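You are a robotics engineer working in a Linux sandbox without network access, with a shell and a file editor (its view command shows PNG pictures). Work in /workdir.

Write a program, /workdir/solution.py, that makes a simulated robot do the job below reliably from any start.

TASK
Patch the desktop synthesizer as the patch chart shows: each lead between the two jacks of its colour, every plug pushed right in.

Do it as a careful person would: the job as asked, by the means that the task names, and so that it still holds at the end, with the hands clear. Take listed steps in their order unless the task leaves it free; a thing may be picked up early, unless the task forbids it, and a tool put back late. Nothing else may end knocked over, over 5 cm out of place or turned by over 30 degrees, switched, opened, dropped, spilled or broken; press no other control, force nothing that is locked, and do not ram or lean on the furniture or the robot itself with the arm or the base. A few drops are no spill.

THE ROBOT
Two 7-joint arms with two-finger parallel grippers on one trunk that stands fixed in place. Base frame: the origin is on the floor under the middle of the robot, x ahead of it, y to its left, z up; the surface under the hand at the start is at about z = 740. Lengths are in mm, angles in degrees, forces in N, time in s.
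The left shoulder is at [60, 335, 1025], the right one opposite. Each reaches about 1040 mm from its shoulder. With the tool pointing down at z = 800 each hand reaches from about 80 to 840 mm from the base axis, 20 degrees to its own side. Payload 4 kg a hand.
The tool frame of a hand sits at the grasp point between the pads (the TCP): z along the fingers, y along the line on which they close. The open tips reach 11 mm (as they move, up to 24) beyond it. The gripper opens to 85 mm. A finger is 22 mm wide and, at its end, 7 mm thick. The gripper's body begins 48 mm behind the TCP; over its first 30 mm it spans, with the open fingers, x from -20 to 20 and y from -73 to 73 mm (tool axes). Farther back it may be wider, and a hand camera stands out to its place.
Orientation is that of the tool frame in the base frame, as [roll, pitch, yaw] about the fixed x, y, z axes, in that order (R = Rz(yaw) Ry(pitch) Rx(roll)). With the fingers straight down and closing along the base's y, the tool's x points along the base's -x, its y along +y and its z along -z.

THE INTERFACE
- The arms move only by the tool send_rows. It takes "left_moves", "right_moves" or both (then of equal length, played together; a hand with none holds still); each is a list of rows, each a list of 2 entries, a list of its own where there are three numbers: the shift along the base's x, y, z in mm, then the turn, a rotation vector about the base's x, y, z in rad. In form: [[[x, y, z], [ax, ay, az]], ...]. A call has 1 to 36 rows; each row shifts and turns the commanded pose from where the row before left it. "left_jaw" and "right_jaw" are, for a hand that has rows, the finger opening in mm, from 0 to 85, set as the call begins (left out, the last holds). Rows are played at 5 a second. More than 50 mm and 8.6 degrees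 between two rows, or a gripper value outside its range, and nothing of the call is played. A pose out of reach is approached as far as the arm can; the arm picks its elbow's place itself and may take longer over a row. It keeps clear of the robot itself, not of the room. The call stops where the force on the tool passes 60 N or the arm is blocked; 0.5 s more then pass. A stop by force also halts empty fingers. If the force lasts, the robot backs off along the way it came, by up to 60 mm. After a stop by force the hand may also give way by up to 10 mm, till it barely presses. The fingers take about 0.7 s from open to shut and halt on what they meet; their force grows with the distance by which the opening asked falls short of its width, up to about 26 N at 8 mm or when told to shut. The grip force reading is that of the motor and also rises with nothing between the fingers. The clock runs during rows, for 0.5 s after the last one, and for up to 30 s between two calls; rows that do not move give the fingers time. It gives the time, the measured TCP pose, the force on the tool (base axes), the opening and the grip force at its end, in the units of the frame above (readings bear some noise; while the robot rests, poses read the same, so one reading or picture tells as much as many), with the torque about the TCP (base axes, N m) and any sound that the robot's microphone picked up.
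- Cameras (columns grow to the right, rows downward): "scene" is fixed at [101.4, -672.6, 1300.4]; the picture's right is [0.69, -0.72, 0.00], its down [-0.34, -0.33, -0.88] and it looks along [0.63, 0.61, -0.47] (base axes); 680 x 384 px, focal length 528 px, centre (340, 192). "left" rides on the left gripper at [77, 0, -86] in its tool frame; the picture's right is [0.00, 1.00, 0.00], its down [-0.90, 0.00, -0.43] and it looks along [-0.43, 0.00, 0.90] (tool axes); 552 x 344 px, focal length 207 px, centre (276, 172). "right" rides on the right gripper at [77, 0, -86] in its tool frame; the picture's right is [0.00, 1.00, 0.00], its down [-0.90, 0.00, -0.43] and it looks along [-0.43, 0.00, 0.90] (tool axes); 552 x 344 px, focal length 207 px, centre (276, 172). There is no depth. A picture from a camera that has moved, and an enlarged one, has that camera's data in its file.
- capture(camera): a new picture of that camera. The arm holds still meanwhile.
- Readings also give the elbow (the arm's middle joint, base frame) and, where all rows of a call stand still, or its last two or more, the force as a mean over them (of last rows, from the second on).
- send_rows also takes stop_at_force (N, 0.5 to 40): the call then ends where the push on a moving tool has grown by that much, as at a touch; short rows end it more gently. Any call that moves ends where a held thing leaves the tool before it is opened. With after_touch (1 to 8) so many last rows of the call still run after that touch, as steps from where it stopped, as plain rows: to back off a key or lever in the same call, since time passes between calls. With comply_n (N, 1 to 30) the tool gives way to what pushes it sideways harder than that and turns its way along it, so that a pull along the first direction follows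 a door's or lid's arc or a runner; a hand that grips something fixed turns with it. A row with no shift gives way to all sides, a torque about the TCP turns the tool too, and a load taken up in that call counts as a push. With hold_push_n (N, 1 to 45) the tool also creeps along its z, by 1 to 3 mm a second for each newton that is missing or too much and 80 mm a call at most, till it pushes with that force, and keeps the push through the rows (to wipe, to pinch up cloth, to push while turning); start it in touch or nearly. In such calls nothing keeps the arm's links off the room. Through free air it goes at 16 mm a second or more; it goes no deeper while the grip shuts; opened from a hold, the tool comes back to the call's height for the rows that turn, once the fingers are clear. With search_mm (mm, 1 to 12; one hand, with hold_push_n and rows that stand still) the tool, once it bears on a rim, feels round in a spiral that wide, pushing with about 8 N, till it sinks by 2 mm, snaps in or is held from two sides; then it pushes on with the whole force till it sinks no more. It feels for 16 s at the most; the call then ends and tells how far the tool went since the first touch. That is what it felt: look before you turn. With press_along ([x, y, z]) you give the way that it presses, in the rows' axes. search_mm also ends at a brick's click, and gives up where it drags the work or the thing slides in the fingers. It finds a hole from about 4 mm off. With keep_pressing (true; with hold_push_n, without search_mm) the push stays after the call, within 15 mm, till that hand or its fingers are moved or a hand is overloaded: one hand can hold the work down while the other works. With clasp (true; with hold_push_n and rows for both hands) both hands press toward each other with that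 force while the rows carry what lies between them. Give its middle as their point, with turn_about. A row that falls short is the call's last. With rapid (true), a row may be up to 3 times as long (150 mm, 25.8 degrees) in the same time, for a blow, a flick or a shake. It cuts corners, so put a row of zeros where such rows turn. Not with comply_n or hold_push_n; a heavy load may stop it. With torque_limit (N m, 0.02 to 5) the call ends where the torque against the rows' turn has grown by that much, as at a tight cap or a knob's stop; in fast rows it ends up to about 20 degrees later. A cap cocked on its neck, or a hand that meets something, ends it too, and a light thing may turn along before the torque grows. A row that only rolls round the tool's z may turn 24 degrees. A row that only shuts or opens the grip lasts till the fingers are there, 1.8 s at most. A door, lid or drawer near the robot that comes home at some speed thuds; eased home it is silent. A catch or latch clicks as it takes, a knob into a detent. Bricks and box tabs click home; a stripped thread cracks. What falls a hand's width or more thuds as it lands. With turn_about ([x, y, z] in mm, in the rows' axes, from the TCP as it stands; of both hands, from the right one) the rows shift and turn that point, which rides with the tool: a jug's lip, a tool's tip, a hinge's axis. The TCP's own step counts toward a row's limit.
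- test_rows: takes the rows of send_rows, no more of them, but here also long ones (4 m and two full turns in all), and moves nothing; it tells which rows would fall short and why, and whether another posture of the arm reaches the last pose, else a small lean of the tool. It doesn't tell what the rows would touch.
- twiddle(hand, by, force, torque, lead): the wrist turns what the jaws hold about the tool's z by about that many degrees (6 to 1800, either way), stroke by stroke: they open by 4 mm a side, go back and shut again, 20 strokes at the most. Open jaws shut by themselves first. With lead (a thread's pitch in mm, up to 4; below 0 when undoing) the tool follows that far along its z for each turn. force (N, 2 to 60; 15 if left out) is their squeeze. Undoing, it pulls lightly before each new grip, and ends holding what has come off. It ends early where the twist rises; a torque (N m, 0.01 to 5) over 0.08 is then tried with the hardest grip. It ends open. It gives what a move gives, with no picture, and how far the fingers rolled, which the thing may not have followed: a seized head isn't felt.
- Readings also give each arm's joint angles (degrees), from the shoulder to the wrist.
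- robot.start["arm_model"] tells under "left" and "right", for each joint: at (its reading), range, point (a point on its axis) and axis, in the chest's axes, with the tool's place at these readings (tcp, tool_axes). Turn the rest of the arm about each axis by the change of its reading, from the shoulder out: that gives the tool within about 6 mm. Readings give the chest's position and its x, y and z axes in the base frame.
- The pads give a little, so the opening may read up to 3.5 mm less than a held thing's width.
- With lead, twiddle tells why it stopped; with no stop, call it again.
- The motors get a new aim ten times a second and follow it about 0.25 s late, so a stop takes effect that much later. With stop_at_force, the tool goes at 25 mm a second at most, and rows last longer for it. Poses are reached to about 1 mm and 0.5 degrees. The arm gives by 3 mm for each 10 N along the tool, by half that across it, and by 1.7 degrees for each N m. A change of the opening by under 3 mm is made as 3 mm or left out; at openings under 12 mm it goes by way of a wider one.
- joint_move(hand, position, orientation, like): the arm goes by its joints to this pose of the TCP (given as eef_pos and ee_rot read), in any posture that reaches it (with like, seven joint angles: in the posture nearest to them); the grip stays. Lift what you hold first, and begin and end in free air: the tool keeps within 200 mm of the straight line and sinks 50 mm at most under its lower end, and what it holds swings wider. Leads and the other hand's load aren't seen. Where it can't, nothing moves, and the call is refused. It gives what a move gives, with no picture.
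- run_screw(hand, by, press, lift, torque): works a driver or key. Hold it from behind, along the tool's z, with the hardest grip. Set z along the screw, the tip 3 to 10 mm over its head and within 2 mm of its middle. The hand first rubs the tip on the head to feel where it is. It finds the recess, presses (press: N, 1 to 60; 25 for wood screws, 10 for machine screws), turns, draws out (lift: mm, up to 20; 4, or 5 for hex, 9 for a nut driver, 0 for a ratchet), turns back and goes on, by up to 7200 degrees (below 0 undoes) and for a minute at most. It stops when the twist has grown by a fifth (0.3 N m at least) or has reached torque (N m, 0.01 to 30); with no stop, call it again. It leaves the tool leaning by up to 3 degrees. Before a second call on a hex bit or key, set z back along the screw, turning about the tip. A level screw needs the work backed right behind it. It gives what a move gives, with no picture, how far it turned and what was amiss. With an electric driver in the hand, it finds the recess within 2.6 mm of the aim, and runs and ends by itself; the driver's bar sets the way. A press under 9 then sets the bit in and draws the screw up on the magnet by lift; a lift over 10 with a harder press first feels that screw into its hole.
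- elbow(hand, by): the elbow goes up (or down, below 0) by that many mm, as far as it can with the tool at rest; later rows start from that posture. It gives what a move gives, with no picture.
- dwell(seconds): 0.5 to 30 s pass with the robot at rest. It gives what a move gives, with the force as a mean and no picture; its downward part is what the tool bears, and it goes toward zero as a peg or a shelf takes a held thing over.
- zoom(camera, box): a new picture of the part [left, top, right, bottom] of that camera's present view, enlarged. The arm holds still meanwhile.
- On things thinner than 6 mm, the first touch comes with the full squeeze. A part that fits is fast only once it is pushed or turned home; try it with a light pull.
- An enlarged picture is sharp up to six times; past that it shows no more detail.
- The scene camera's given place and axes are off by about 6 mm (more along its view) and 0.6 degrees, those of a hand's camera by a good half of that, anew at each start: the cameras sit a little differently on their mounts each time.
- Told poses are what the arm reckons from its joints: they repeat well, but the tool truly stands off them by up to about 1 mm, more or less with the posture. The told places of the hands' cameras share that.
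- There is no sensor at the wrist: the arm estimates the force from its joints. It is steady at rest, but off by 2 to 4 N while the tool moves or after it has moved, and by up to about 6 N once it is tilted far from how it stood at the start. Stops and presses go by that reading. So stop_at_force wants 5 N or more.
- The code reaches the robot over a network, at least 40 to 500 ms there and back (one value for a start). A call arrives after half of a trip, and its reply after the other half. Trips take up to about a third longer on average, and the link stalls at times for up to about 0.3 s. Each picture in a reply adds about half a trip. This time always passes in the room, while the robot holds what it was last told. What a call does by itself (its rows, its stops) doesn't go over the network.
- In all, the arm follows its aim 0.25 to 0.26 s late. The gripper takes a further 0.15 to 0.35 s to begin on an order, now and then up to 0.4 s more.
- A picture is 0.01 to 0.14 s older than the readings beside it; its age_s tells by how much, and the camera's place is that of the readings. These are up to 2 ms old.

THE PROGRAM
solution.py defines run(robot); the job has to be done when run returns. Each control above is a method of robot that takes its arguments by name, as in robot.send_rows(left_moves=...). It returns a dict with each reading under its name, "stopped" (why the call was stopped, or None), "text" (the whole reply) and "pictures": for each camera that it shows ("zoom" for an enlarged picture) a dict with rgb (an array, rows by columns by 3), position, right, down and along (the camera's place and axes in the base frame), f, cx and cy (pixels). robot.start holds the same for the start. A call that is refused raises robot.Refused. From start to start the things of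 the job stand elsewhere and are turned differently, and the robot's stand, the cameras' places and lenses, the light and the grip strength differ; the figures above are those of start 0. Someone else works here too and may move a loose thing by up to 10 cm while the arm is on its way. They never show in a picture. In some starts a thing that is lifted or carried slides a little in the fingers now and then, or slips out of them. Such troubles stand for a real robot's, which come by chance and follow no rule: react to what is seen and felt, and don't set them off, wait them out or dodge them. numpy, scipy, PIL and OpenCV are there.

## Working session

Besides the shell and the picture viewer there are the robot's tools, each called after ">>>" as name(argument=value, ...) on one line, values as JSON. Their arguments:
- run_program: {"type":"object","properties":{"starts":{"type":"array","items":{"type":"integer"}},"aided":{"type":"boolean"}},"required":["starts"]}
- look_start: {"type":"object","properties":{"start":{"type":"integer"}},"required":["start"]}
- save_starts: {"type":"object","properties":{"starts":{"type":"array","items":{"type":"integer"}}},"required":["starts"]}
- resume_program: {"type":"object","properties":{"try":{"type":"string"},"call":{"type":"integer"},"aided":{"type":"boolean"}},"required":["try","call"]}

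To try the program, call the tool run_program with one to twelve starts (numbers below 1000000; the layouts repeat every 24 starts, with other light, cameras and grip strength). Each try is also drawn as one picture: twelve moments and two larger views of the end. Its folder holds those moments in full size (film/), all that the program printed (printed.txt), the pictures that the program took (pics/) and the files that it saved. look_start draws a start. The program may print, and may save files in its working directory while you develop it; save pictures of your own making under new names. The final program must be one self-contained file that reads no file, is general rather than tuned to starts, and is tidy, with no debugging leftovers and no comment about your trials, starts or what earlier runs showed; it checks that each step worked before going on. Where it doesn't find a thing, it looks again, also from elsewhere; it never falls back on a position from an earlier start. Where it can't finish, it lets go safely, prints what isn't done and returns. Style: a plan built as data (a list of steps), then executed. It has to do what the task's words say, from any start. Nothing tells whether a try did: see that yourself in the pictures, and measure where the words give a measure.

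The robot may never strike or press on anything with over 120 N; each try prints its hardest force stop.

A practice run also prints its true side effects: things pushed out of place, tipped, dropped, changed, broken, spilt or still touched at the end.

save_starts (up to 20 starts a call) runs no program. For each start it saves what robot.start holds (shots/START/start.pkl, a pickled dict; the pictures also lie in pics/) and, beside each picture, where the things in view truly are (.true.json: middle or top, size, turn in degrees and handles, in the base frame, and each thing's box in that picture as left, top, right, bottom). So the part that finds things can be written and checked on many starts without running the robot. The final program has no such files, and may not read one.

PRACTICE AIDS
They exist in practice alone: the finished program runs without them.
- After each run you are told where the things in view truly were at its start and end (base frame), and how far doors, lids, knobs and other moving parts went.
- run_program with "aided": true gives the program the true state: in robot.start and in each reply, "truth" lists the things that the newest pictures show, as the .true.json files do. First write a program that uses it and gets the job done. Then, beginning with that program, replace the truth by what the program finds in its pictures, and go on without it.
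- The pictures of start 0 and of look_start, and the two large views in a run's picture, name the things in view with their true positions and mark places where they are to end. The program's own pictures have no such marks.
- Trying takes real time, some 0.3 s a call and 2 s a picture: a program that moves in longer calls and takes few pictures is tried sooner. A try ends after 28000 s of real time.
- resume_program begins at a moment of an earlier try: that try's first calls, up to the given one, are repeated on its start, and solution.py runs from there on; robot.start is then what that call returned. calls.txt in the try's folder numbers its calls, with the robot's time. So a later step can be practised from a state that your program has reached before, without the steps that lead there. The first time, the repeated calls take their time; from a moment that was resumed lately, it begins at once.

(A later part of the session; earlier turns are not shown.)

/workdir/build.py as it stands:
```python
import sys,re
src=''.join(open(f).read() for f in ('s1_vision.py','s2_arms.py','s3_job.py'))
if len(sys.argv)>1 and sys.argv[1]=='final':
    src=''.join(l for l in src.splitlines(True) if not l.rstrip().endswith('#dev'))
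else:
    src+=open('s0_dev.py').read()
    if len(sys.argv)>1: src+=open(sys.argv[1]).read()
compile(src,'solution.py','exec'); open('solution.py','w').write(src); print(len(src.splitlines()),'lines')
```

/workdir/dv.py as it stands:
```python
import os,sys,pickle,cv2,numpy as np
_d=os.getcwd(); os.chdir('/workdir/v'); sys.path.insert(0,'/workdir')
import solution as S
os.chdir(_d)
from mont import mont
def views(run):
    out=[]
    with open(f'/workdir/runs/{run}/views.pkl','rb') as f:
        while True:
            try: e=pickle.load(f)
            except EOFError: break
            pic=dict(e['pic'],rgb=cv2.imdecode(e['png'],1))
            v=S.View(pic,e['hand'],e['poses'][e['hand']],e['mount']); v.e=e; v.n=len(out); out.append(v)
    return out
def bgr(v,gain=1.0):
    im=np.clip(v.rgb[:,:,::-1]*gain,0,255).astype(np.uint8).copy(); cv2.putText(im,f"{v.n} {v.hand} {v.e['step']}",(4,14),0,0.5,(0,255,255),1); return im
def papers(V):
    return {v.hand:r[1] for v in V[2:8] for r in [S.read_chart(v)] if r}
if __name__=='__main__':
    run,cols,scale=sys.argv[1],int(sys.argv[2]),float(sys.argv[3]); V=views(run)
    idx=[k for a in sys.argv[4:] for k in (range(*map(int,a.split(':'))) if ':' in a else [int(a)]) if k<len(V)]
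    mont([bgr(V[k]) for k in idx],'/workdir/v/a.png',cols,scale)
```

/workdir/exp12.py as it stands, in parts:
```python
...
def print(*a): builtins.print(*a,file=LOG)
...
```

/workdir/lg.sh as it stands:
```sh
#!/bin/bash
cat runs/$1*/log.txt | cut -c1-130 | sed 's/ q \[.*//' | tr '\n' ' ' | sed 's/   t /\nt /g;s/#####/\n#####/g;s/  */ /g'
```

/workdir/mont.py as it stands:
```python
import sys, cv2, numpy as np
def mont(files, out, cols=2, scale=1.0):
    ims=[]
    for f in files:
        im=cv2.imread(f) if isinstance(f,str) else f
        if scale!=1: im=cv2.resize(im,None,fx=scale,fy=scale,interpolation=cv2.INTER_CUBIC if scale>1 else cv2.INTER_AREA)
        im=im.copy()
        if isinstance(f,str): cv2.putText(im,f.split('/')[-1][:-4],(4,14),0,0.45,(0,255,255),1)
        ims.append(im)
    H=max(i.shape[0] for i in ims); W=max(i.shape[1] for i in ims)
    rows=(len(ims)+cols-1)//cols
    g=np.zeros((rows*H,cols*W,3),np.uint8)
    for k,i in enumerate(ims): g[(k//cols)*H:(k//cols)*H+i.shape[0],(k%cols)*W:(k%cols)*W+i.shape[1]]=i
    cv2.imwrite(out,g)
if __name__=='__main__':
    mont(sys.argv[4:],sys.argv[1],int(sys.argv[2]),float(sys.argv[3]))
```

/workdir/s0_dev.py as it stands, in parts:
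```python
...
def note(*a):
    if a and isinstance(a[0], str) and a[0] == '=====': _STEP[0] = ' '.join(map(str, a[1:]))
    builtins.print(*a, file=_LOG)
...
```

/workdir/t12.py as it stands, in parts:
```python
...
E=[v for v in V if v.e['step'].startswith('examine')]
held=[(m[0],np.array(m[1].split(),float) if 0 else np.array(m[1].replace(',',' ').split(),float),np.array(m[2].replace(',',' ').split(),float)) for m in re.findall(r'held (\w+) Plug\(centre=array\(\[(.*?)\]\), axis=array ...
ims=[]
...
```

```bash
cd /workdir && ./lg.sh 020
```

```text
[634.58 140.2 799.92] [622.77 144.5 844.47] 
##### 0.35 0.07 
t 69.0 l [622.9, 144.7, 850.0] [-179.8, 35.5, 160.2] F [-1.0, 0.6, 0.5] w 11.3 
t 69.9 l [622.7, 144.3, 850.8] [-179.7, 35.5, 160.3] F [-0.5, 0.3, 1.1] w 11.3 >> start depth -6.3 [([635.0, 140.0, 829.0], 1, 172.0)] 
t 71.8 l [623.0, 144.3, 840.0] [179.7, 35.9, 159.6] F [-1.6, 0.8, 6.1] w 11.3 >> touch depth 4.4 [([635.0, 140.0, 818.0], 2, 173.0)] 
t 73.2 l [623.0, 144.4, 837.3] [179.7, 36.1, 159.6] F [0.8, 0.9, 6.7] w 11.3 >> push depth 7.0 [([635.0, 140.0, 816.0], 3, 174.0)] 
t 74.6 l [623.0, 144.4, 836.0] [179.5, 35.7, 159.5] F [1.8, 0.6, 11.2] w 11.3 >> push depth 8.4 [([635.0, 140.0, 814.0], 2, 175.0)] 
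t 75.9 l [622.1, 144.6, 830.7] [179.7, 35.7, 159.6] F [2.6, 0.6, 7.5] w 10.7 !! None ['heard: snap'] >> push depth 13.7 [([634.0, 140.0, 809.0], 1, 177.0)] 
t 78.1 l [622.1, 144.8, 833.8] [179.7, 35.3, 159.6] F [-1.9, 1.4, -5.9] w 10.7 >> back depth 10.7 [([634.0, 140.0, 813.0], 1, 178.0)] 
t 80.3 l [622.5, 144.5, 861.3] [179.7, 35.7, 159.6] F [0.5, 0.1, -0.2] w 10.7 !! None ['heard: pop'] >> out depth -16.9 [([634.0, 140.0, 839.0], 2, 179.0)] 
##### 0.2 0.0 
t 82.0 l [623.8, 143.7, 850.3] [-179.7, 35.4, 160.0] F [-1.2, -0.1, -0.2] w 10.7 
t 82.9 l [622.5, 144.9, 850.4] [179.7, 35.6, 159.6] F [0.2, -0.1, -0.3] w 10.7 >> start depth -5.9 [([634.0, 140.0, 829.0], 2, 179.0)] 
t 84.9 l [622.6, 144.6, 840.1] [179.7, 35.7, 160.2] F [-0.1, 1.8, 6.1] w 10.7 >> touch depth 4.3 [([635.0, 140.0, 818.0], 2, 179.0)] 
t 86.2 l [622.4, 144.6, 836.9] [179.7, 35.9, 160.2] F [-0.4, 0.0, 5.7] w 10.7 >> push depth 7.5 [([634.0, 140.0, 815.0], 1, 179.0)] 
t 87.6 l [622.5, 144.6, 835.3] [179.6, 36.1, 160.1] F [-1.1, 0.6, 10.6] w 10.7 >> push depth 9.0 [([634.0, 140.0, 814.0], 1, 179.0)] 
t 88.9 l [622.5, 144.9, 830.6] [179.8, 36.1, 160.2] F [1.6, 0.4, 7.2] w 10.7 !! None ['heard: snap'] >> push depth 13.7 [([634.0, 140.0, 809.0], 1, 180.0)] 
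t 91.1 l [622.9, 144.6, 833.2] [-179.9, 35.2, 160.4] F [2.7, -1.1, -5.2] w 10.7 >> back depth 11.3 [([635.0, 140.0, 811.0], 2, 180.0)] 
t 93.2 l [623.6, 145.1, 861.3] [179.9, 35.4, 160.3] F [0.1, -0.6, -0.3] w 10.7 !! None ['heard: pop'] >> out depth -16.8 [] 
##### 0.55 0.07 
t 95.0 l [622.2, 143.7, 850.6] [-179.8, 35.8, 159.9] F [-0.4, 1.4, 1.2] w 10.7 
t 95.9 l [622.7, 145.0, 850.9] [179.8, 35.4, 160.2] F [-0.1, 0.9, -0.2] w 10.7 >> start depth -6.4 [([634.0, 140.0, 829.0], 1, 180.0)] 
t 97.8 l [622.5, 144.7, 840.1] [179.8, 35.5, 159.7] F [-0.8, -0.1, 5.1] w 10.7 >> touch depth 4.4 [([635.0, 140.0, 818.0], 1, 179.0)] 
t 99.1 l [622.6, 144.5, 836.6] [179.7, 35.7, 159.7] F [0.1, 0.6, 5.5] w 10.7 >> push depth 7.8 [([634.0, 140.0, 815.0], 1, 179.0)] 
t 100.5 l [622.2, 144.8, 835.8] [179.7, 35.9, 159.7] F [2.2, 0.9, 8.0] w 10.7 >> push depth 8.6 [([634.0, 140.0, 814.0], 1, 179.0)] 
t 101.8 l [621.7, 145.0, 834.6] [180.0, 36.2, 159.8] F [3.8, -0.5, 11.7] w 10.7 >> push depth 9.7 [([634.0, 140.0, 813.0], 0, 180.0)] 
t 103.1 l [620.9, 145.3, 830.6] [180.0, 35.9, 159.8] F [7.6, -2.5, 11.4] w 10.7 !! None ['heard: snap'] >> push depth 13.8 [([633.0, 140.0, 809.0], 2, -179.0)] 
t 105.7 l [621.1, 145.1, 833.8] [-180.0, 35.1, 159.7] F [-2.3, 1.4, -4.9] w 10.7 >> back depth 10.8 [([633.0, 140.0, 812.0], 1, -179.0)] 
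t 107.8 l [623.2, 144.5, 861.0] [-180.0, 35.6, 159.8] F [0.2, -0.4, 1.4] w 10.7 !! None ['heard: pop'] >> out depth -16.5 [([635.0, 140.0, 839.0], 0, -179.0)] 
```

```bash
cd /workdir && grep -h "!!" runs/017_start*/log.txt | grep -v "heard: snap'\]\|stopped in row" | cut -c1-200 | sort | uniq -c; grep -n "thud" runs/017_start*/log.txt | cut -c1-80; sed -n '/===== pick orange/,/===== catch/p' runs/017_start8/log.txt | cut -c1-200; for s in 27 61; do echo; grep -B6 -h "thud" runs/017_start$s/log.txt | cut -c1-140 | head -16; done; grep -h "^hanging" runs/017_start61/log.txt | sed 's/Plug(centre=array//;s/axis=array//' | cut -c1-150
```

```text
      1    !! None ['heard: pop']
      3    !! None ['heard: thud, thud']
      1    !! None ['left hand out of reach, approached as far as the arm can: row 20 (row 20: joint 7 at its end (1 is at the shoulder); short by 8.0 mm and 4.0 degrees)']
      1    !! None ['the left tool went since the first touch: [-0.1, -5.7, -3.6]']
      1    !! None ['the left tool went since the first touch: [-1.9, -2.1, -6.4]']
      1    !! None ['the left tool went since the first touch: [-2.6, -5.9, -2.5]']
      1    !! None ['the right tool went since the first touch: [-0.1, -6.9, -0.8]']
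      1    !! None ['the right tool went since the first touch: [-1.2, -6.6, -0.3]']
      1    !! None ['the right tool went since the first touch: [-2.0, 0.3, -5.1]']
      1    !! None ['the right tool went since the first touch: [-3.1, -2.7, -6.8]']
runs/017_start27/log.txt:362:   !! None ['heard: thud, thud']
runs/017_start61/log.txt:275:   !! None ['heard: thud, thud']
runs/017_start61/log.txt:293:   !! None ['heard: thud, thud']
===== pick orange
call 23
   t 47.2 l [775.3, 506.8, 822.9] [179.9, -54.8, -58.4] F [-0.5, 0.6, 0.5] w 30.0 q [-46, 88, -69, 33, 15, 72, 89]
  pic 14 left real 61
pick orange Plug(centre=array([808.18, 452.79, 760.47]), axis=array([-0.03, -1.  ,  0.  ]), score=0.7781634086370468) [Plug(centre=array([807.18, 453.11, 760.47]), axis=array([-0.05, -1.  ,  0.  ]), s
   t 50.0 l [798.2, 468.1, 777.3] [-180.0, -54.8, -59.9] F [-1.1, 1.9, 1.2] w 30.0 q [-41, 93, -71, 28, 18, 70, 90]
   t 51.6 l [798.5, 468.8, 778.0] [-179.9, -54.8, -60.4] F [-2.5, 1.8, 0.8] w 10.7 q [-41, 93, -71, 27, 18, 72, 91]
   t 57.4 l [791.1, 505.3, 1123.2] [-160.9, 30.6, -170.2] F [-1.0, 0.2, 0.4] w 10.7 q [-34, 66, -117, 28, 86, 91, 175]
   !! None ['left hand out of reach, approached as far as the arm can: row 20 (row 20: joint 7 at its end (1 is at the shoulder); short by 8.0 mm and 4.0 degrees)']
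===== catch orange

   t 392.2 r [626.1, -214.6, 822.0] [-179.9, -55.2, 90.0] F [-0.9, -0.6, -2.8] w 29.5 q [-39, 75, -56, 74, -1, 56, 101]
  pic 81 right real 1042
pick red Plug(centre=array([ 626.73, -152.14,  759.28]), axis=array([0., 1., 0.]), score=0.8173306492964425) [Plug(centre=array([ 626.23, -1
   t 395.0 r [625.9, -170.1, 775.9] [-179.8, -55.1, 88.9] F [-0.6, -1.1, -2.4] w 29.5 q [-35, 79, -55, 77, 0, 47, 102]
   t 396.6 r [626.4, -170.6, 776.5] [179.6, -54.8, 89.4] F [-0.8, -1.4, -1.9] w 11.6 q [-35, 79, -54, 77, 0, 47, 102]
   t 402.8 r [503.1, -52.9, 1213.7] [179.8, 35.2, -142.5] F [-0.5, 1.5, -2.6] w 11.6 q [-31, 22, -89, 80, 33, 65, 162]
   !! None ['heard: thud, thud']

   t 266.2 l [622.8, -35.2, 826.1] [179.8, 37.0, 160.4] F [0.6, 1.1, 0.4] w 24.3 q [11, 56, -46, 96, 100, 42, 86]
   t 267.6 l [594.3, -25.7, 837.2] [-179.9, 35.4, 160.1] F [1.1, 1.6, 1.2] w 24.3 q [10, 52, -47, 100, 97, 42, 86]
  pic 63 left real 744
standing [-0.28 -0.81 17.89] 0.8763433619340261
SAY bll 11 19 0 18
   t 271.2 l [539.6, 278.2, 1021.1] [179.9, 24.7, 179.8] F [1.1, 1.6, -0.8] w 24.3 q [-46, 28, -77, 105, 48, 53, 131]
   !! None ['heard: thud, thud']
--
standing [-0.13  0.37 12.06] 0.8622424109776815
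SAY blr 9 14 32 12
   t 284.9 r [539.5, -262.1, 1020.2] [179.9, 24.8, -179.7] F [-1.0, 0.2, -0.1] w 23.7 q [-42, 26, -74, 104, 46, 52, 131]
===== pick red
call 167
   t 290.9 r [644.8, -291.5, 823.3] [-179.8, -54.9, 91.8] F [1.6, 0.9, 0.4] w 29.4 q [-42, 80, -61, 61, 7, 71, 101]
   !! None ['heard: thud, thud']
hanging yellow ([ 580.31, -119.95,  927.71]), ([-0.03,  0.02, -1.  ]), score=0.8003503175576527) off [ 15.04 -33.07  -2.9 ]
hanging yellow ([ 580.32, -119.98,  927.77]), ([-0.03,  0.02, -1.  ]), score=0.8002032447854677) off [ 15.05 -33.1   -2.85]
hanging orange ([577.73, 154.99, 925.92]), ([ 0.02, -0.01, -1.  ]), score=0.8453772737582523) off [12.46 41.86 -4.69]
hanging orange ([577.7 , 154.99, 925.91]), ([ 0.02, -0.01, -1.  ]), score=0.8455683852235475) off [12.43 41.86 -4.71]
hanging purple ([ 581.38, -115.77,  927.14]), ([-0.03,  0.07, -1.  ]), score=0.6675669829050699) off [ 16.11 -28.9   -3.47]
hanging purple ([ 581.46, -115.79,  927.31]), ([-0.04,  0.07, -1.  ]), score=0.6655365952849388) off [ 16.19 -28.92  -3.31]
hanging blue ([576.72, 137.06, 928.23]), ([-0.02, -0.06, -1.  ]), score=0.8293689258154069) off [11.44 23.93 -2.39]
hanging blue ([576.75, 137.11, 928.11]), ([-0.01, -0.05, -1.  ]), score=0.8303023092623862) off [11.47 23.98 -2.5 ]
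hanging red ([529.43, -81.82, 938.23]), ([-0.  , -0.34, -0.94]), score=0.3767540868123372) off [-35.85   5.05   7.61]
hanging red ([532.24, -60.14, 922.38]), ([-0.13,  0.13, -0.98]), score=0.4502085554599762) off [-33.03  26.73  -8.24]
hanging red ([ 591.12, -103.72,  908.25]), ([-0.04,  0.18, -0.98]), score=0.44630469858646393) off [ 25.84 -16.85 -22.37]
hanging red ([ 630.87, -167.89,  933.76]), ([-0.04,  0.17, -0.98]), score=0.39199793815612793) off [ 65.6  -81.02   3.14]
hanging red ([ 575.08, -156.65,  911.89]), ([-0.05, -0.01, -1.  ]), score=0.4470327910780907) off [  9.81 -69.78 -18.72]
hanging red ([497.69, -49.6 , 930.13]), ([-0.26,  0.16, -0.95]), score=0.4525087563196818) off [-67.59  37.28  -0.49]
hanging red ([571.89, -88.71, 906.82]), ([-0.07,  0.16, -0.98]), score=0.4317075783014298) off [  6.61  -1.84 -23.8 ]
hanging red ([ 645.88, -168.44,  944.37]), ([ 0.27, -0.21, -0.94]), score=0.34802117963631946) off [ 80.61 -81.57  13.75]
hanging red ([ 610.98, -117.23,  907.39]), ([ 0.02,  0.15, -0.99]), score=0.44090669572353364) off [ 45.71 -30.35 -23.22]
hanging red ([ 606.82, -159.58,  887.91]), ([-0.13, -0.18, -0.97]), score=0.4358905241252319) off [ 41.54 -72.71 -42.71]
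```

```bash
cd /workdir && cat > t13.py <<'EOF'
import dv,numpy as np,sys,re
run=sys.argv[1]; cols=sys.argv[2].split(','); a,b=int(sys.argv[3]),int(sys.argv[4])
V=dv.views(run); last=None
for v in V[a:b]:
    s=[(t['name'][:2]+('L' if 'lead' in t['name'] else ''),*map(int,t['centre']),*([int(t['yaw'])] if 'plug' in t['name'] else [])) for t in v.e['truth'] if t['name'].split()[0] in cols]
    if s!=last: print(v.n,v.e['step'],' '.join(','.join(map(str,x)) for x in s))
    last=s
EOF
python3 t13.py 017_start61 green,pink,blue 12 70 | cut -c1-260; echo; python3 t13.py 017_start27 white,red 78 90 | cut -c1-260;  ls runs/017_start61/film
```

```text
12 find_leads blL,727,360,756 bl,710,251,760,179 bl,748,252,760,2 grL,575,357,756 gr,558,249,760,178 gr,596,249,760,3
15 catch yellow blL,727,360,756 bl,710,251,760,-180 bl,748,252,760,2 grL,575,357,756 gr,558,249,760,-180 gr,596,249,760,2
24 plug_in yellow blL,727,360,756 bl,710,251,760,-180 bl,748,252,760,1 grL,575,357,756 gr,558,249,760,-180 gr,596,249,760,2
25 plug_in yellow blL,727,360,756 bl,710,251,760,-180 bl,748,252,760,2 grL,575,357,756 gr,558,249,760,-180 gr,596,249,760,2
26 plug_in yellow blL,727,360,756 bl,710,251,760,-180 bl,748,252,760,1 grL,575,357,756 gr,558,249,760,-179 gr,596,249,760,1
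27 pick orange blL,727,360,756 bl,710,251,760,-180 bl,748,252,760,1 grL,575,357,756 gr,558,249,760,-180 gr,596,249,760,1
28 catch orange blL,727,360,756 bl,710,251,760,180 bl,748,252,760,2 grL,575,357,756 gr,558,249,760,-180 gr,596,249,760,2
36 plug_in orange blL,727,360,756 bl,710,251,760,-180 bl,748,252,760,2 grL,575,357,756 gr,558,249,760,-180 gr,596,249,760,2
37 plug_in orange blL,727,360,756 bl,710,251,760,179 bl,748,252,760,2 grL,575,357,756 gr,558,249,760,179 gr,596,249,760,2
38 plug_in orange blL,727,360,756 bl,710,251,760,-179 bl,748,252,760,1 grL,575,357,756 gr,558,249,760,-179 gr,596,249,760,1
39 plug_in orange blL,727,360,756 bl,710,251,760,-180 bl,748,252,760,2 grL,575,357,756 gr,558,249,760,-180 gr,596,249,760,2
41 catch purple blL,727,360,756 bl,710,251,760,-180 bl,748,252,760,1 grL,575,357,756 gr,558,249,760,180 gr,596,249,760,2
50 plug_in purple blL,727,360,756 bl,710,251,760,-180 bl,748,252,760,2 grL,575,357,756 gr,558,249,760,-180 gr,596,249,760,2
51 plug_in purple blL,727,360,756 bl,710,251,760,-180 bl,748,252,760,1 grL,575,357,756 gr,558,249,760,-180 gr,596,249,760,2
52 plug_in purple blL,727,360,756 bl,710,251,760,-180 bl,748,252,760,2 grL,575,357,756 gr,558,249,760,-180 gr,596,249,760,2
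54 catch blue blL,560,148,1114 bl,527,142,1197,-36 bl,577,137,924,-143 grL,575,357,756 gr,558,249,760,180 gr,596,249,760,2
58 examine blue blL,648,149,1048 bl,607,187,1023,-43 bl,603,89,1018,-160 grL,575,357,756 gr,558,249,760,180 gr,596,249,760,2
59 examine blue blL,648,149,1047 bl,607,187,1023,-43 bl,603,89,1018,-160 grL,575,357,756 gr,558,249,760,180 gr,596,249,760,2
61 examine blue blL,647,149,1046 bl,607,187,1023,-43 bl,603,89,1018,-160 grL,575,357,756 gr,558,249,760,180 gr,596,249,760,2
62 plug_in blue blL,695,-117,928 bl,634,-42,833,-18 bl,686,-211,945,176 grL,575,357,756 gr,558,249,760,180 gr,596,249,760,1
63 plug_in blue blL,694,-119,920 bl,636,-41,815,-19 bl,686,-211,945,176 grL,555,360,757 gr,476,276,728,44 gr,571,245,761,88
64 plug_in blue blL,705,-50,858 bl,636,-41,815,-19 bl,685,-109,831,175 grL,439,192,2 gr,482,310,6,-178 gr,320,261,6,47
65 plug_in blue blL,705,-48,849 bl,636,-41,815,-19 bl,685,-110,809,177 grL,439,192,2 gr,482,310,6,-178 gr,320,261,6,47
66 pick red blL,705,-48,849 bl,636,-41,815,-19 bl,685,-110,809,177 grL,439,177,2 gr,549,294,6,-34 gr,279,197,6,73

78 plug_in pink reL,644,-259,756 re,626,-150,760,-159 re,664,-150,760,0
79 plug_in pink reL,644,-259,756 re,626,-150,760,-160 re,664,-150,760,-1
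80 plug_in pink reL,644,-259,756 re,626,-150,760,-157 re,664,-150,760,0
82 catch red reL,552,-47,1111 re,516,-42,1194,38 re,574,-34,922,143
83 catch red reL,551,-48,1111 re,516,-42,1194,38 re,572,-36,922,142
84 catch red reL,549,-49,1111 re,516,-42,1194,38 re,568,-39,921,142
88 examine red reL,636,-49,1045 re,596,-88,1019,46 re,593,11,1019,159
89 examine red reL,635,-49,1044 re,596,-88,1019,46 re,593,11,1019,159
00_0s.png
01_18s.png
02_51s.png
03_68s.png
04_84s.png
05_108s.png
06_134s.png
07_161s.png
08_192s.png
09_230s.png
10_291s.png
11_323s.png
```

```bash
cd /workdir && python3 - <<'EOF'
import dv,cv2
from mont import mont
V=dv.views('017_start61')
ims=[cv2.resize(cv2.imread(f'runs/017_start61/film/{n}.png'),(552,344)) for n in ('08_192s','09_230s','10_291s')]+[dv.bgr(V[k]) for k in (53,55,57,58,60,61)]
mont(ims,'v/a.png',3,0.95)
EOF
```

```text
(no output)
```

View /workdir/v/a.png

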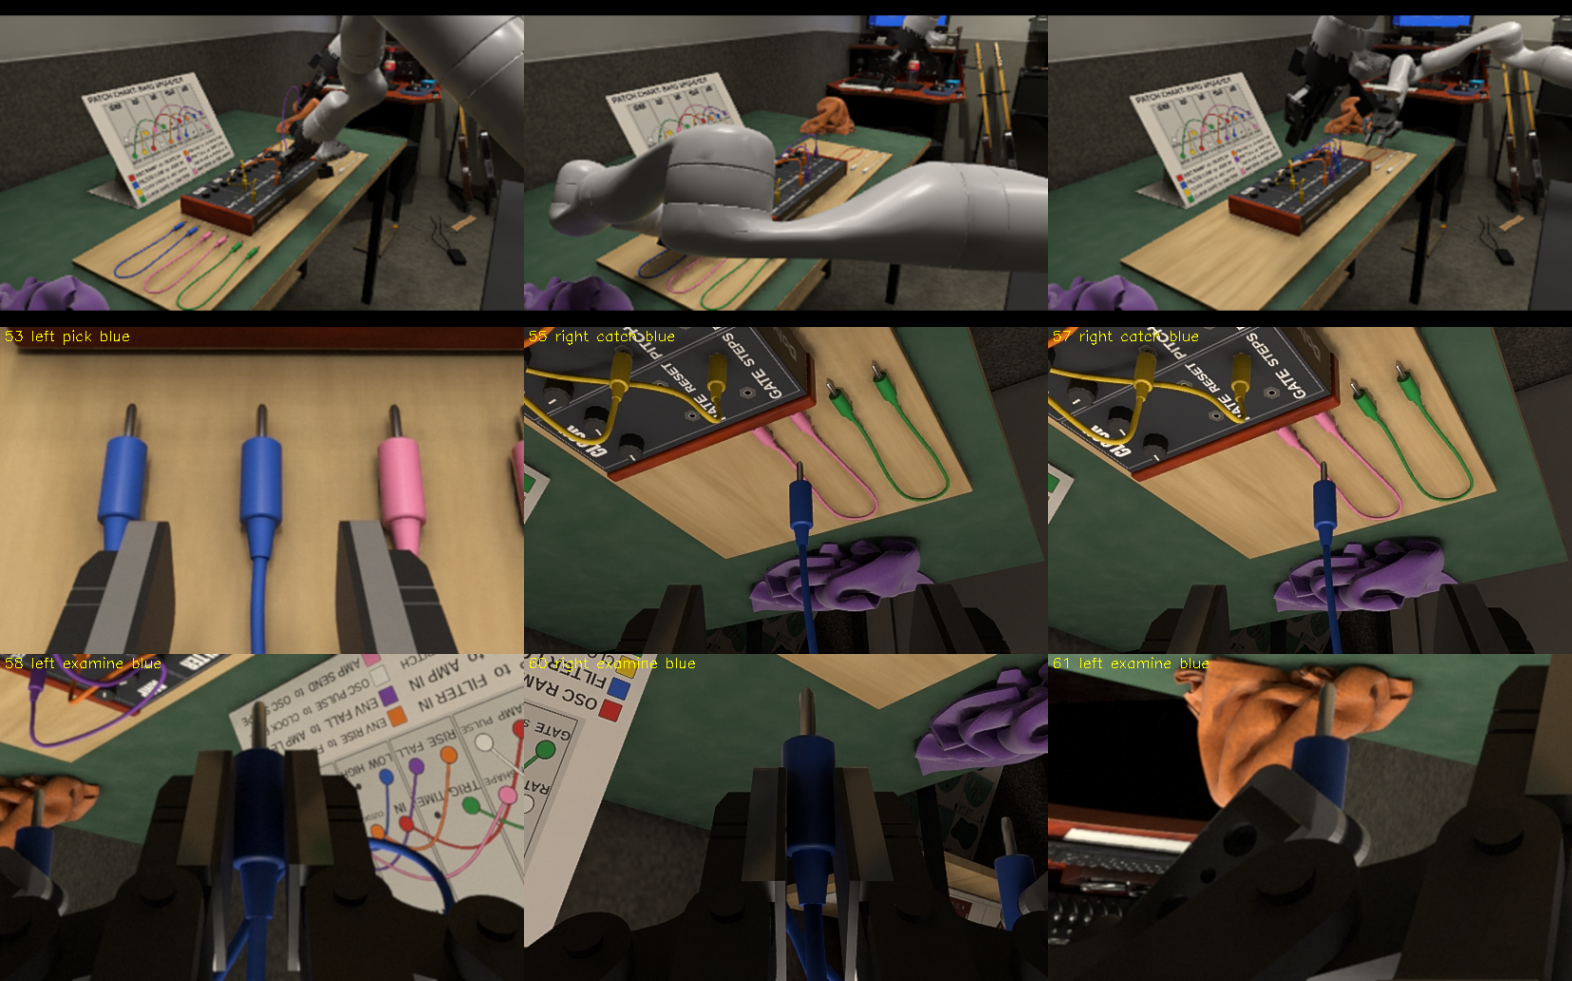

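```bash
cd /workdir && sed -n '/===== plug_in blue/,/===== pick red/p' runs/017_start61/log.txt | cut -c1-170 | head -16; sed -n '152,160p' runs/017_start61/calls.txt; python3 dv.py 017_start27 3 0.9 68 70 81 82 83 85
```

```text
===== plug_in blue
call 150
   t 256.3 l [618.6, -34.8, 852.1] [180.0, 34.4, 160.2] F [0.7, 1.6, -0.1] w 11.5 q [9, 54, -50, 93, 90, 44, 96]
   t 256.3 r [674.4, -214.9, 966.5] [179.9, 37.2, -159.8] F [0.3, -0.3, 0.4] w 10.9 q [-32, 44, -66, 98, 70, 36, 137]
  pic 62 left real 693
   t 258.9 l [621.1, -34.1, 833.6] [179.8, 35.4, 160.2] F [1.0, 1.4, 1.4] w 11.5 q [10, 55, -48, 94, 95, 43, 91]
   !! stopped in row 9 (left hand): the force on the tool changed by as much as was asked; the commanded pose now lies on the row's line, as far along as the tool got ["s
touched blue left 6 10.74024128303131
   t 261.5 l [623.2, -35.3, 826.8] [179.8, 36.5, 160.2] F [-2.5, 5.8, 18.8] w 11.5 q [11, 56, -46, 95, 98, 42, 88]
pushed blue left 6 22 17.18505436379045 False
   t 264.1 l [622.9, -35.1, 825.0] [179.8, 36.9, 160.4] F [-5.0, 8.9, 31.9] w 11.5 q [11, 56, -46, 96, 100, 42, 86]
pushed blue left 6 32 18.851925185425003 False
   t 266.2 l [622.8, -35.2, 826.1] [179.8, 37.0, 160.4] F [0.6, 1.1, 0.4] w 24.3 q [11, 56, -46, 96, 100, 42, 86]
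   t 267.6 l [594.3, -25.7, 837.2] [-179.9, 35.4, 160.1] F [1.1, 1.6, 1.2] w 24.3 q [10, 52, -47, 100, 97, 42, 86]
  pic 63 left real 744
standing [-0.28 -0.81 17.89] 0.8763433619340261
152 256.4 s zoom
153 258.9 s send_rows
154 261.5 s send_rows
155 264.1 s send_rows
156 266.2 s send_rows
157 267.6 s send_rows
158 267.6 s zoom
159 271.2 s send_rows
160 274.0 s send_rows
```

View /workdir/v/a.png

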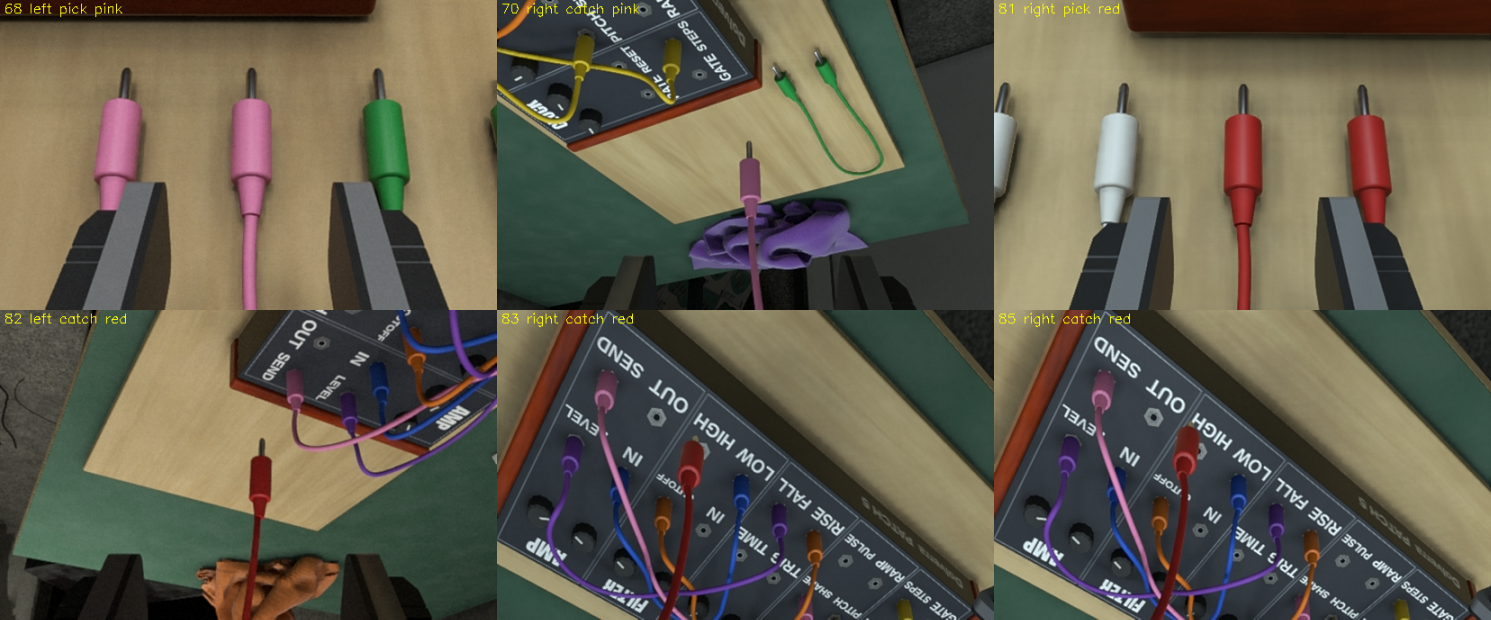

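```bash
cd /workdir && cat > e1.py <<'EOF'

def run(robot):
    def tr(t):
        r=robot.zoom(camera='scene',box=[150,100,500,300])
        note(t,round(time.time()-_T0),' '.join(f"{t['name'][:2]}{t['centre'][0]:.0f},{t['centre'][1]:.0f}:{t['yaw']:.0f}" for t in r['truth'] if 'plug' in t['name']))
    for k in range(22):
        r=robot.dwell(seconds=2 if k<4 else 30); tr(r['time'])
        if 'heard' in r['text']: note('HEARD')
EOF
python3 build.py e1.py
```

```text
889 lines
```

>>> run_program(starts=[61,27,10], aided=true)

```text
start 61: the program ran to its end; ended at 565 s after 44 calls; force stops 0; side effects: none; picture: runs/021_start61/film.png
truly, at the start (base frame, mm): red synth lead middle [663.0, -334.0, 756.0]; red patch plug middle [642.0, -226.0, 760.0], turned -178.0 degrees; red patch plug middle [680.0, -226.0, 760.0], turned 0.0 degrees; blue synth lead middle [727.0, 360.0, 756.0]; blue patch plug middle [710.0, 251.0, 760.0], turned 179.0 degrees; blue patch plug middle [748.0, 252.0, 760.0], turned 2.0 degrees; yellow synth lead middle [815.0, -332.0, 756.0]; yellow patch plug middle [794.0, -224.0, 760.0], turned -178.0 degrees; yellow patch plug middle [832.0, -223.0, 760.0], turned 0.0 degrees; green synth lead middle [575.0, 357.0, 756.0]; green patch plug middle [558.0, 249.0, 760.0], turned 178.0 degrees; green patch plug middle [596.0, 249.0, 760.0], turned 3.0 degrees; orange synth lead middle [803.0, 361.0, 756.0]; orange patch plug middle [786.0, 252.0, 760.0], turned 179.0 degrees; orange patch plug middle [824.0, 253.0, 760.0], turned 3.0 degrees; purple synth lead middle [739.0, -333.0, 756.0]
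truly, at the end (base frame, mm): red synth lead middle [663.0, -334.0, 756.0]; red patch plug middle [642.0, -226.0, 760.0], turned -178.0 degrees; red patch plug middle [680.0, -226.0, 760.0], turned 0.0 degrees; blue synth lead middle [727.0, 360.0, 756.0]; blue patch plug middle [710.0, 251.0, 760.0], turned 179.0 degrees; blue patch plug middle [748.0, 252.0, 760.0], turned 2.0 degrees; yellow synth lead middle [815.0, -332.0, 756.0]; yellow patch plug middle [794.0, -224.0, 760.0], turned -178.0 degrees; yellow patch plug middle [832.0, -223.0, 760.0], turned 0.0 degrees; green synth lead middle [575.0, 357.0, 756.0]; green patch plug middle [558.0, 249.0, 760.0], turned 178.0 degrees; green patch plug middle [596.0, 249.0, 760.0], turned 3.0 degrees; orange synth lead middle [803.0, 361.0, 756.0]; orange patch plug middle [786.0, 252.0, 760.0], turned 179.0 degrees; orange patch plug middle [824.0, 253.0, 760.0], turned 3.0 degrees; purple synth lead middle [739.0, -333.0, 756.0]

start 27: the program ran to its end; ended at 574 s after 44 calls; force stops 0; side effects: none; picture: runs/021_start27/film.png
truly, at the start (base frame, mm): red synth lead middle [644.0, -259.0, 756.0]; red patch plug middle [626.0, -150.0, 760.0], turned -179.0 degrees; red patch plug middle [664.0, -150.0, 760.0], turned -1.0 degrees; blue synth lead middle [724.0, 434.0, 756.0]; blue patch plug middle [705.0, 325.0, 760.0], turned 177.0 degrees; blue patch plug middle [742.0, 325.0, 760.0], turned 1.0 degrees; yellow synth lead middle [796.0, -259.0, 756.0]; yellow patch plug middle [778.0, -151.0, 760.0], turned -179.0 degrees; yellow patch plug middle [816.0, -151.0, 760.0], turned -1.0 degrees; green synth lead middle [572.0, 434.0, 756.0]; green patch plug middle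 [553.0, 326.0, 760.0], turned 177.0 degrees; green patch plug middle [590.0, 326.0, 760.0], turned 2.0 degrees; orange synth lead middle [800.0, 433.0, 756.0]; orange patch plug middle [781.0, 325.0, 760.0], turned 178.0 degrees; orange patch plug middle [818.0, 325.0, 760.0], turned 2.0 degrees; purple synth lead middle [720.0, -259.0, 756.0]
truly, at the end (base frame, mm): red synth lead middle [644.0, -259.0, 756.0]; red patch plug middle [626.0, -150.0, 760.0], turned -179.0 degrees; red patch plug middle [664.0, -150.0, 760.0], turned -1.0 degrees; blue synth lead middle [724.0, 434.0, 756.0]; blue patch plug middle [705.0, 325.0, 760.0], turned 177.0 degrees; blue patch plug middle [742.0, 325.0, 760.0], turned 1.0 degrees; yellow synth lead middle [796.0, -259.0, 756.0]; yellow patch plug middle [778.0, -151.0, 760.0], turned -179.0 degrees; yellow patch plug middle [816.0, -151.0, 760.0], turned -1.0 degrees; green synth lead middle [572.0, 434.0, 756.0]; green patch plug middle [553.0, 326.0, 760.0], turned 177.0 degrees; green patch plug middle [590.0, 326.0, 760.0], turned 2.0 degrees; orange synth lead middle [800.0, 433.0, 756.0]; orange patch plug middle [781.0, 325.0, 760.0], turned 178.0 degrees; orange patch plug middle [818.0, 325.0, 760.0], turned 2.0 degrees; purple synth lead middle [720.0, -259.0, 756.0]

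start 10: the program ran to its end; ended at 568 s after 44 calls; force stops 0; side effects: none; picture: runs/021_start10/film.png
truly, at the start (base frame, mm): red synth lead middle [658.0, -226.0, 756.0]; red patch plug middle [638.0, -118.0, 760.0], turned -178.0 degrees; red patch plug middle [676.0, -118.0, 760.0], turned 0.0 degrees; blue synth lead middle [726.0, 467.0, 756.0]; blue patch plug middle [709.0, 359.0, 760.0], turned 178.0 degrees; blue patch plug middle [747.0, 359.0, 760.0], turned 2.0 degrees; yellow synth lead middle [810.0, -224.0, 756.0]; yellow patch plug middle [790.0, -116.0, 760.0], turned -178.0 degrees; yellow patch plug middle [828.0, -116.0, 760.0], turned 0.0 degrees; green synth lead middle [574.0, 465.0, 756.0]; green patch plug middle [557.0, 357.0, 760.0], turned 178.0 degrees; green patch plug middle [595.0, 357.0, 760.0], turned 3.0 degrees; orange synth lead middle [802.0, 468.0, 756.0]; orange patch plug middle [785.0, 360.0, 760.0], turned 179.0 degrees; orange patch plug middle [823.0, 360.0, 760.0], turned 3.0 degrees; purple synth lead middle [734.0, -225.0, 756.0]
truly, at the end (base frame, mm): red synth lead middle [658.0, -226.0, 756.0]; red patch plug middle [638.0, -118.0, 760.0], turned -178.0 degrees; red patch plug middle [676.0, -118.0, 760.0], turned 0.0 degrees; blue synth lead middle [726.0, 467.0, 756.0]; blue patch plug middle [709.0, 359.0, 760.0], turned 178.0 degrees; blue patch plug middle [747.0, 359.0, 760.0], turned 2.0 degrees; yellow synth lead middle [810.0, -224.0, 756.0]; yellow patch plug middle [790.0, -116.0, 760.0], turned -178.0 degrees; yellow patch plug middle [828.0, -116.0, 760.0], turned 0.0 degrees; green synth lead middle [574.0, 465.0, 756.0]; green patch plug middle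 [557.0, 357.0, 760.0], turned 178.0 degrees; green patch plug middle [595.0, 357.0, 760.0], turned 3.0 degrees; orange synth lead middle [802.0, 468.0, 756.0]; orange patch plug middle [785.0, 360.0, 760.0], turned 179.0 degrees; orange patch plug middle [823.0, 360.0, 760.0], turned 3.0 degrees; purple synth lead middle [734.0, -225.0, 756.0]
```

```bash
cd /workdir && for s in 61 27 10; do awk 'NR%2==0 || /HEARD/' runs/021_start$s/log.txt | cut -c1-200; echo; done
```

```text
5.3 7 re642,-226:-178 re680,-226:0 bl710,251:179 bl748,252:2 ye794,-224:-178 ye832,-223:0 gr558,249:178 gr596,249:3 or786,252:179 or824,253:3
10.8 14 re642,-226:-178 re680,-226:0 bl710,251:179 bl748,252:2 ye794,-224:-178 ye832,-223:0 gr558,249:178 gr596,249:3 or786,252:179 or824,253:3
72.4 62 re642,-226:-178 re680,-226:0 bl710,251:179 bl748,252:2 ye794,-224:-178 ye832,-223:0 gr558,249:178 gr596,249:3 or786,252:179 or824,253:3
133.9 112 re642,-226:-178 re680,-226:0 bl710,251:179 bl748,252:2 ye794,-224:-178 ye832,-223:0 gr558,249:178 gr596,249:3 or786,252:179 or824,253:3
195.4 166 re642,-226:-178 re680,-226:0 bl710,251:179 bl748,252:2 ye794,-224:-178 ye832,-223:0 gr558,249:178 gr596,249:3 or786,252:179 or824,253:3
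256.9 221 re642,-226:-178 re680,-226:0 bl710,251:179 bl748,252:2 ye794,-224:-178 ye832,-223:0 gr558,249:178 gr596,249:3 or786,252:179 or824,253:3
318.4 275 re642,-226:-178 re680,-226:0 bl710,251:179 bl748,252:2 ye794,-224:-178 ye832,-223:0 gr558,249:178 gr596,249:3 or786,252:179 or824,253:3
379.9 331 re642,-226:-178 re680,-226:0 bl710,251:179 bl748,252:2 ye794,-224:-178 ye832,-223:0 gr558,249:178 gr596,249:3 or786,252:179 or824,253:3
441.4 387 re642,-226:-178 re680,-226:0 bl710,251:179 bl748,252:2 ye794,-224:-178 ye832,-223:0 gr558,249:178 gr596,249:3 or786,252:179 or824,253:3
502.9 443 re642,-226:-178 re680,-226:0 bl710,251:179 bl748,252:2 ye794,-224:-178 ye832,-223:0 gr558,249:178 gr596,249:3 or786,252:179 or824,253:3
564.5 496 re642,-226:-178 re680,-226:0 bl710,251:179 bl748,252:2 ye794,-224:-178 ye832,-223:0 gr558,249:178 gr596,249:3 or786,252:179 or824,253:3

5.9 8 re626,-150:-179 re664,-150:-1 bl705,325:177 bl742,325:1 ye778,-151:-179 ye816,-151:-1 gr553,326:177 gr590,326:2 or781,325:178 or818,325:2
12.3 15 re626,-150:-179 re664,-150:-1 bl705,325:177 bl742,325:1 ye778,-151:-179 ye816,-151:-1 gr553,326:177 gr590,326:2 or781,325:178 or818,325:2
74.7 63 re626,-150:-179 re664,-150:-1 bl705,325:177 bl742,325:1 ye778,-151:-179 ye816,-151:-1 gr553,326:177 gr590,326:2 or781,325:178 or818,325:2
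137.0 109 re626,-150:-179 re664,-150:-1 bl705,325:177 bl742,325:1 ye778,-151:-179 ye816,-151:-1 gr553,326:177 gr590,326:2 or781,325:178 or818,325:2
199.4 164 re626,-150:-179 re664,-150:-1 bl705,325:177 bl742,325:1 ye778,-151:-179 ye816,-151:-1 gr553,326:177 gr590,326:2 or781,325:178 or818,325:2
261.8 218 re626,-150:-179 re664,-150:-1 bl705,325:177 bl742,325:1 ye778,-151:-179 ye816,-151:-1 gr553,326:177 gr590,326:2 or781,325:178 or818,325:2
324.1 269 re626,-150:-179 re664,-150:-1 bl705,325:177 bl742,325:1 ye778,-151:-179 ye816,-151:-1 gr553,326:177 gr590,326:2 or781,325:178 or818,325:2
386.5 325 re626,-150:-179 re664,-150:-1 bl705,325:177 bl742,325:1 ye778,-151:-179 ye816,-151:-1 gr553,326:177 gr590,326:2 or781,325:178 or818,325:2
448.8 385 re626,-150:-179 re664,-150:-1 bl705,325:177 bl742,325:1 ye778,-151:-179 ye816,-151:-1 gr553,326:177 gr590,326:2 or781,325:178 or818,325:2
511.2 442 re626,-150:-179 re664,-150:-1 bl705,325:177 bl742,325:1 ye778,-151:-179 ye816,-151:-1 gr553,326:177 gr590,326:2 or781,325:178 or818,325:2
573.5 498 re626,-150:-179 re664,-150:-1 bl705,325:177 bl742,325:1 ye778,-151:-179 ye816,-151:-1 gr553,326:177 gr590,326:2 or781,325:178 or818,325:2

5.5 7 re638,-118:-178 re676,-118:0 bl709,359:178 bl747,359:2 ye790,-116:-178 ye828,-116:0 gr557,357:178 gr595,357:3 or785,360:179 or823,360:3
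11.3 14 re638,-118:-178 re676,-118:0 bl709,359:178 bl747,359:2 ye790,-116:-178 ye828,-116:0 gr557,357:178 gr595,357:3 or785,360:179 or823,360:3
73.0 61 re638,-118:-178 re676,-118:0 bl709,359:178 bl747,359:2 ye790,-116:-178 ye828,-116:0 gr557,357:178 gr595,357:3 or785,360:179 or823,360:3
134.8 112 re638,-118:-178 re676,-118:0 bl709,359:178 bl747,359:2 ye790,-116:-178 ye828,-116:0 gr557,357:178 gr595,357:3 or785,360:179 or823,360:3
196.6 167 re638,-118:-178 re676,-118:0 bl709,359:178 bl747,359:2 ye790,-116:-178 ye828,-116:0 gr557,357:178 gr595,357:3 or785,360:179 or823,360:3
258.3 222 re638,-118:-178 re676,-118:0 bl709,359:178 bl747,359:2 ye790,-116:-178 ye828,-116:0 gr557,357:178 gr595,357:3 or785,360:179 or823,360:3
320.1 276 re638,-118:-178 re676,-118:0 bl709,359:178 bl747,359:2 ye790,-116:-178 ye828,-116:0 gr557,357:178 gr595,357:3 or785,360:179 or823,360:3
381.9 333 re638,-118:-178 re676,-118:0 bl709,359:178 bl747,359:2 ye790,-116:-178 ye828,-116:0 gr557,357:178 gr595,357:3 or785,360:179 or823,360:3
443.7 389 re638,-118:-178 re676,-118:0 bl709,359:178 bl747,359:2 ye790,-116:-178 ye828,-116:0 gr557,357:178 gr595,357:3 or785,360:179 or823,360:3
505.6 446 re638,-118:-178 re676,-118:0 bl709,359:178 bl747,359:2 ye790,-116:-178 ye828,-116:0 gr557,357:178 gr595,357:3 or785,360:179 or823,360:3
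567.3 500 re638,-118:-178 re676,-118:0 bl709,359:178 bl747,359:2 ye790,-116:-178 ye828,-116:0 gr557,357:178 gr595,357:3 or785,360:179 or823,360:3
```

```bash
cd /workdir && cat > t14.py <<'EOF'
import dv,numpy as np,sys,re
for run in sys.argv[1:]:
    V=dv.views(run); first={}; prev={}
    for t in V[0].e['truth']:
        if 'plug' in t['name']: first[t['name'][:2],tuple(t['centre'])]=t['yaw']
    out=[]
    for v in V:
        for t in v.e['truth']:
            if 'plug' not in t['name']: continue
            for (c,p),y in first.items():
                if c==t['name'][:2] and np.linalg.norm(np.subtract(p,t['centre']))<6:
                    d=(t['yaw']-y+180)%360-180; k=(c,int(p[0]))
                    if abs(d-prev.get(k,0))>=3: out.append(f"{v.n}:{v.e['step'][:10]}:{c}{k[1]}={d:.0f}"); prev[k]=d
    print(run,' | '.join(out))
EOF
python3 t14.py 017_start0 017_start10 017_start27 017_start42 017_start61 017_start77 017_start95 | cut -c1-900
```

```text
017_start0 24:plug_in ye:re640=3 | 26:plug_in ye:gr560=-10 | 37:plug_in or:gr560=-28 | 38:plug_in or:gr560=-17 | 39:plug_in or:re640=6 | 39:plug_in or:gr560=-115 | 41:catch purp:gr560=-8 | 52:plug_in pu:re640=9 | 52:plug_in pu:gr560=-16 | 53:plug_in pu:gr560=-8 | 54:plug_in pu:gr560=-14 | 65:plug_in bl:re640=15 | 65:plug_in bl:gr560=-7 | 67:plug_in bl:re640=19 | 67:plug_in bl:gr560=-10 | 78:plug_in re:gr560=-157 | 79:plug_in re:gr560=0 | 80:plug_in re:gr560=-30 | 81:pick pink:gr560=-24 | 82:catch pink:gr560=-10 | 90:plug_in pi:gr560=-6 | 91:plug_in pi:gr560=-2
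017_start10 
017_start27 24:plug_in or:re626=3 | 52:plug_in bl:re626=6 | 67:plug_in pu:re626=14 | 78:plug_in pi:re626=20
017_start42 105:plug_in pi:gr590=7 | 107:plug_in pi:gr590=16 | 109:catch whit:gr590=35 | 117:plug_in wh:gr590=40 | 118:plug_in wh:gr590=33 | 119:plug_in wh:gr590=104 | 120:plug_in wh:gr590=35
017_start61 26:plug_in ye:gr558=3 | 63:plug_in bl:re642=5 | 64:plug_in bl:re642=0
017_start77 37:plug_in ye:gr553=3 | 50:plug_in bl:re629=3 | 54:catch purp:re629=0
017_start95 26:plug_in ye:gr607=3 | 28:catch oran:gr607=-1 | 65:plug_in bl:gr569=3 | 80:plug_in re:gr607=3 | 82:catch pink:gr607=0 | 106:plug_in wh:gr607=10 | 108:plug_in wh:gr607=2
```

```bash
cd /workdir && grep -n -i -A12 "lift\|grip(h\|jaw" exp12.py | sed -n 1,50p | cut -c1-200
```

```text
32:        b.path({A:[(np.array([560,tcp[1],1000]),pickR(Rz(s*max(yaw,40))@a,45)),(tcp+[0,0,100],R),(tcp+[0,0,30],R)]},**{A+'_jaw':26})
33-        b.path({A:[(tcp+[0,0,0.3],R)]},v=8)
34:        b.jaw(A,0)
35-        if abs(b.r[A+'_width']-11.6)>2: say('pick failed',col,b.r[A+'_width']); break
36-        tip[A]=np.array([-11,0,24])+5*Hh+30*D
37-        R2=lean(35,-s*15); S=Slerp([0,1],Rot.from_matrix([R,R2])); M=lambda t:S(t).as_matrix()
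38-        p=tcp
39-        hang=np.array([520,c[1]*0.7+s*90,1250.])
40-        RA=lean(35,-s*20)
41-        W=[(p+[0,0,60],R),(p+[0,0,200]-a*40,M(.4)),(p+[0,0,370]-a*40,R2)]
42-        if flop: W+=[(np.array([560,p[1],1250]),Rx(s*flop)@RA),(hang,Rx(s*flop)@RA),(hang,RA)]
43-        else: W+=[(np.array([560,p[1],1250]),RA),(hang,RA)]
44:        b.path({A:W},v=48,a=8.4,tag='lift')
45-        RB=lean(35,s*30); dB=Rz(s*30)@[1,0,0]
46:        b.path({Bh:[(hang+[50,-s*30,-270]-dB*150,RB)]},**{Bh+'_jaw':44})
47-        robot.dwell(seconds=1.5)
48-        robot.capture(camera=A)
49-        r=robot.capture(camera=Bh)
50-        Q=[t for t in r['truth'] if t['name']==col+' patch plug' and 850<t['centre'][2]<1150]
51-        print([t for t in r['truth'] if col in t['name']])
52-        if not Q:
53-            r=b.robot.zoom(camera=Bh,box=[180,60,380,185]); Q=[t for t in r['truth'] if t['name']==col+' patch plug' and 850<t['centre'][2]<1150]
54-        if not Q: say('no hanging plug',col); break
55-        Q=np.array(Q[0]['centre']); print('hang offset',Q-hang)
56-        tip[Bh]=-11.3*Hh+44.5*D
57-        g=Q-[0,0,24]-RB@tip[Bh]
58-        b.path({Bh:[(g-dB*50,RB),(g,RB)]},v=25)
59:        b.jaw(Bh,0)
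60-        if abs(b.r[Bh+'_width']-11.6)>2: say('catch failed',col,b.r[Bh+'_width']); break
61-        J=sorted([jack(n) for n in CHART[col]],key=lambda j:-j[1]); J={'left':J[0],'right':J[1]}
62-        RI={}
63-        for h in SG:
64-            for az in range(20,50,5):
65-                RI[h]=lean(35,-SG[h]*az)
66-                if reach(h,J[h]-RI[h]@tip[h],RI[h])<690: break
67-        at=lambda h,T:(T-RI[h]@tip[h],RI[h])
68-        mid=(J['left']+J['right'])/2
69-        b.path({h:[at(h,np.array([540,mid[1]+SG[h]*95,1030]))] for h in SG},tag='arch')
70-        robot.capture(camera='scene')
71-        first=Bh
--
84:            b.jaw(h,24)
85-            p,R=b.pose(h)
86-            b.path({h:[(p-R[:,2]*40,R),(p-R[:,2]*40+[0,0,190],R),park(h)]},v=35,tag='retreat')
87-        r=b.look('scene',c+[-30,0,90],330)
88-    r=robot.capture(camera='scene')
89-    print([(t['name'][:8],t['centre']) for t in r['truth'] if 'plug' in t['name']])
90-    say('real',time.time()-t0)
```

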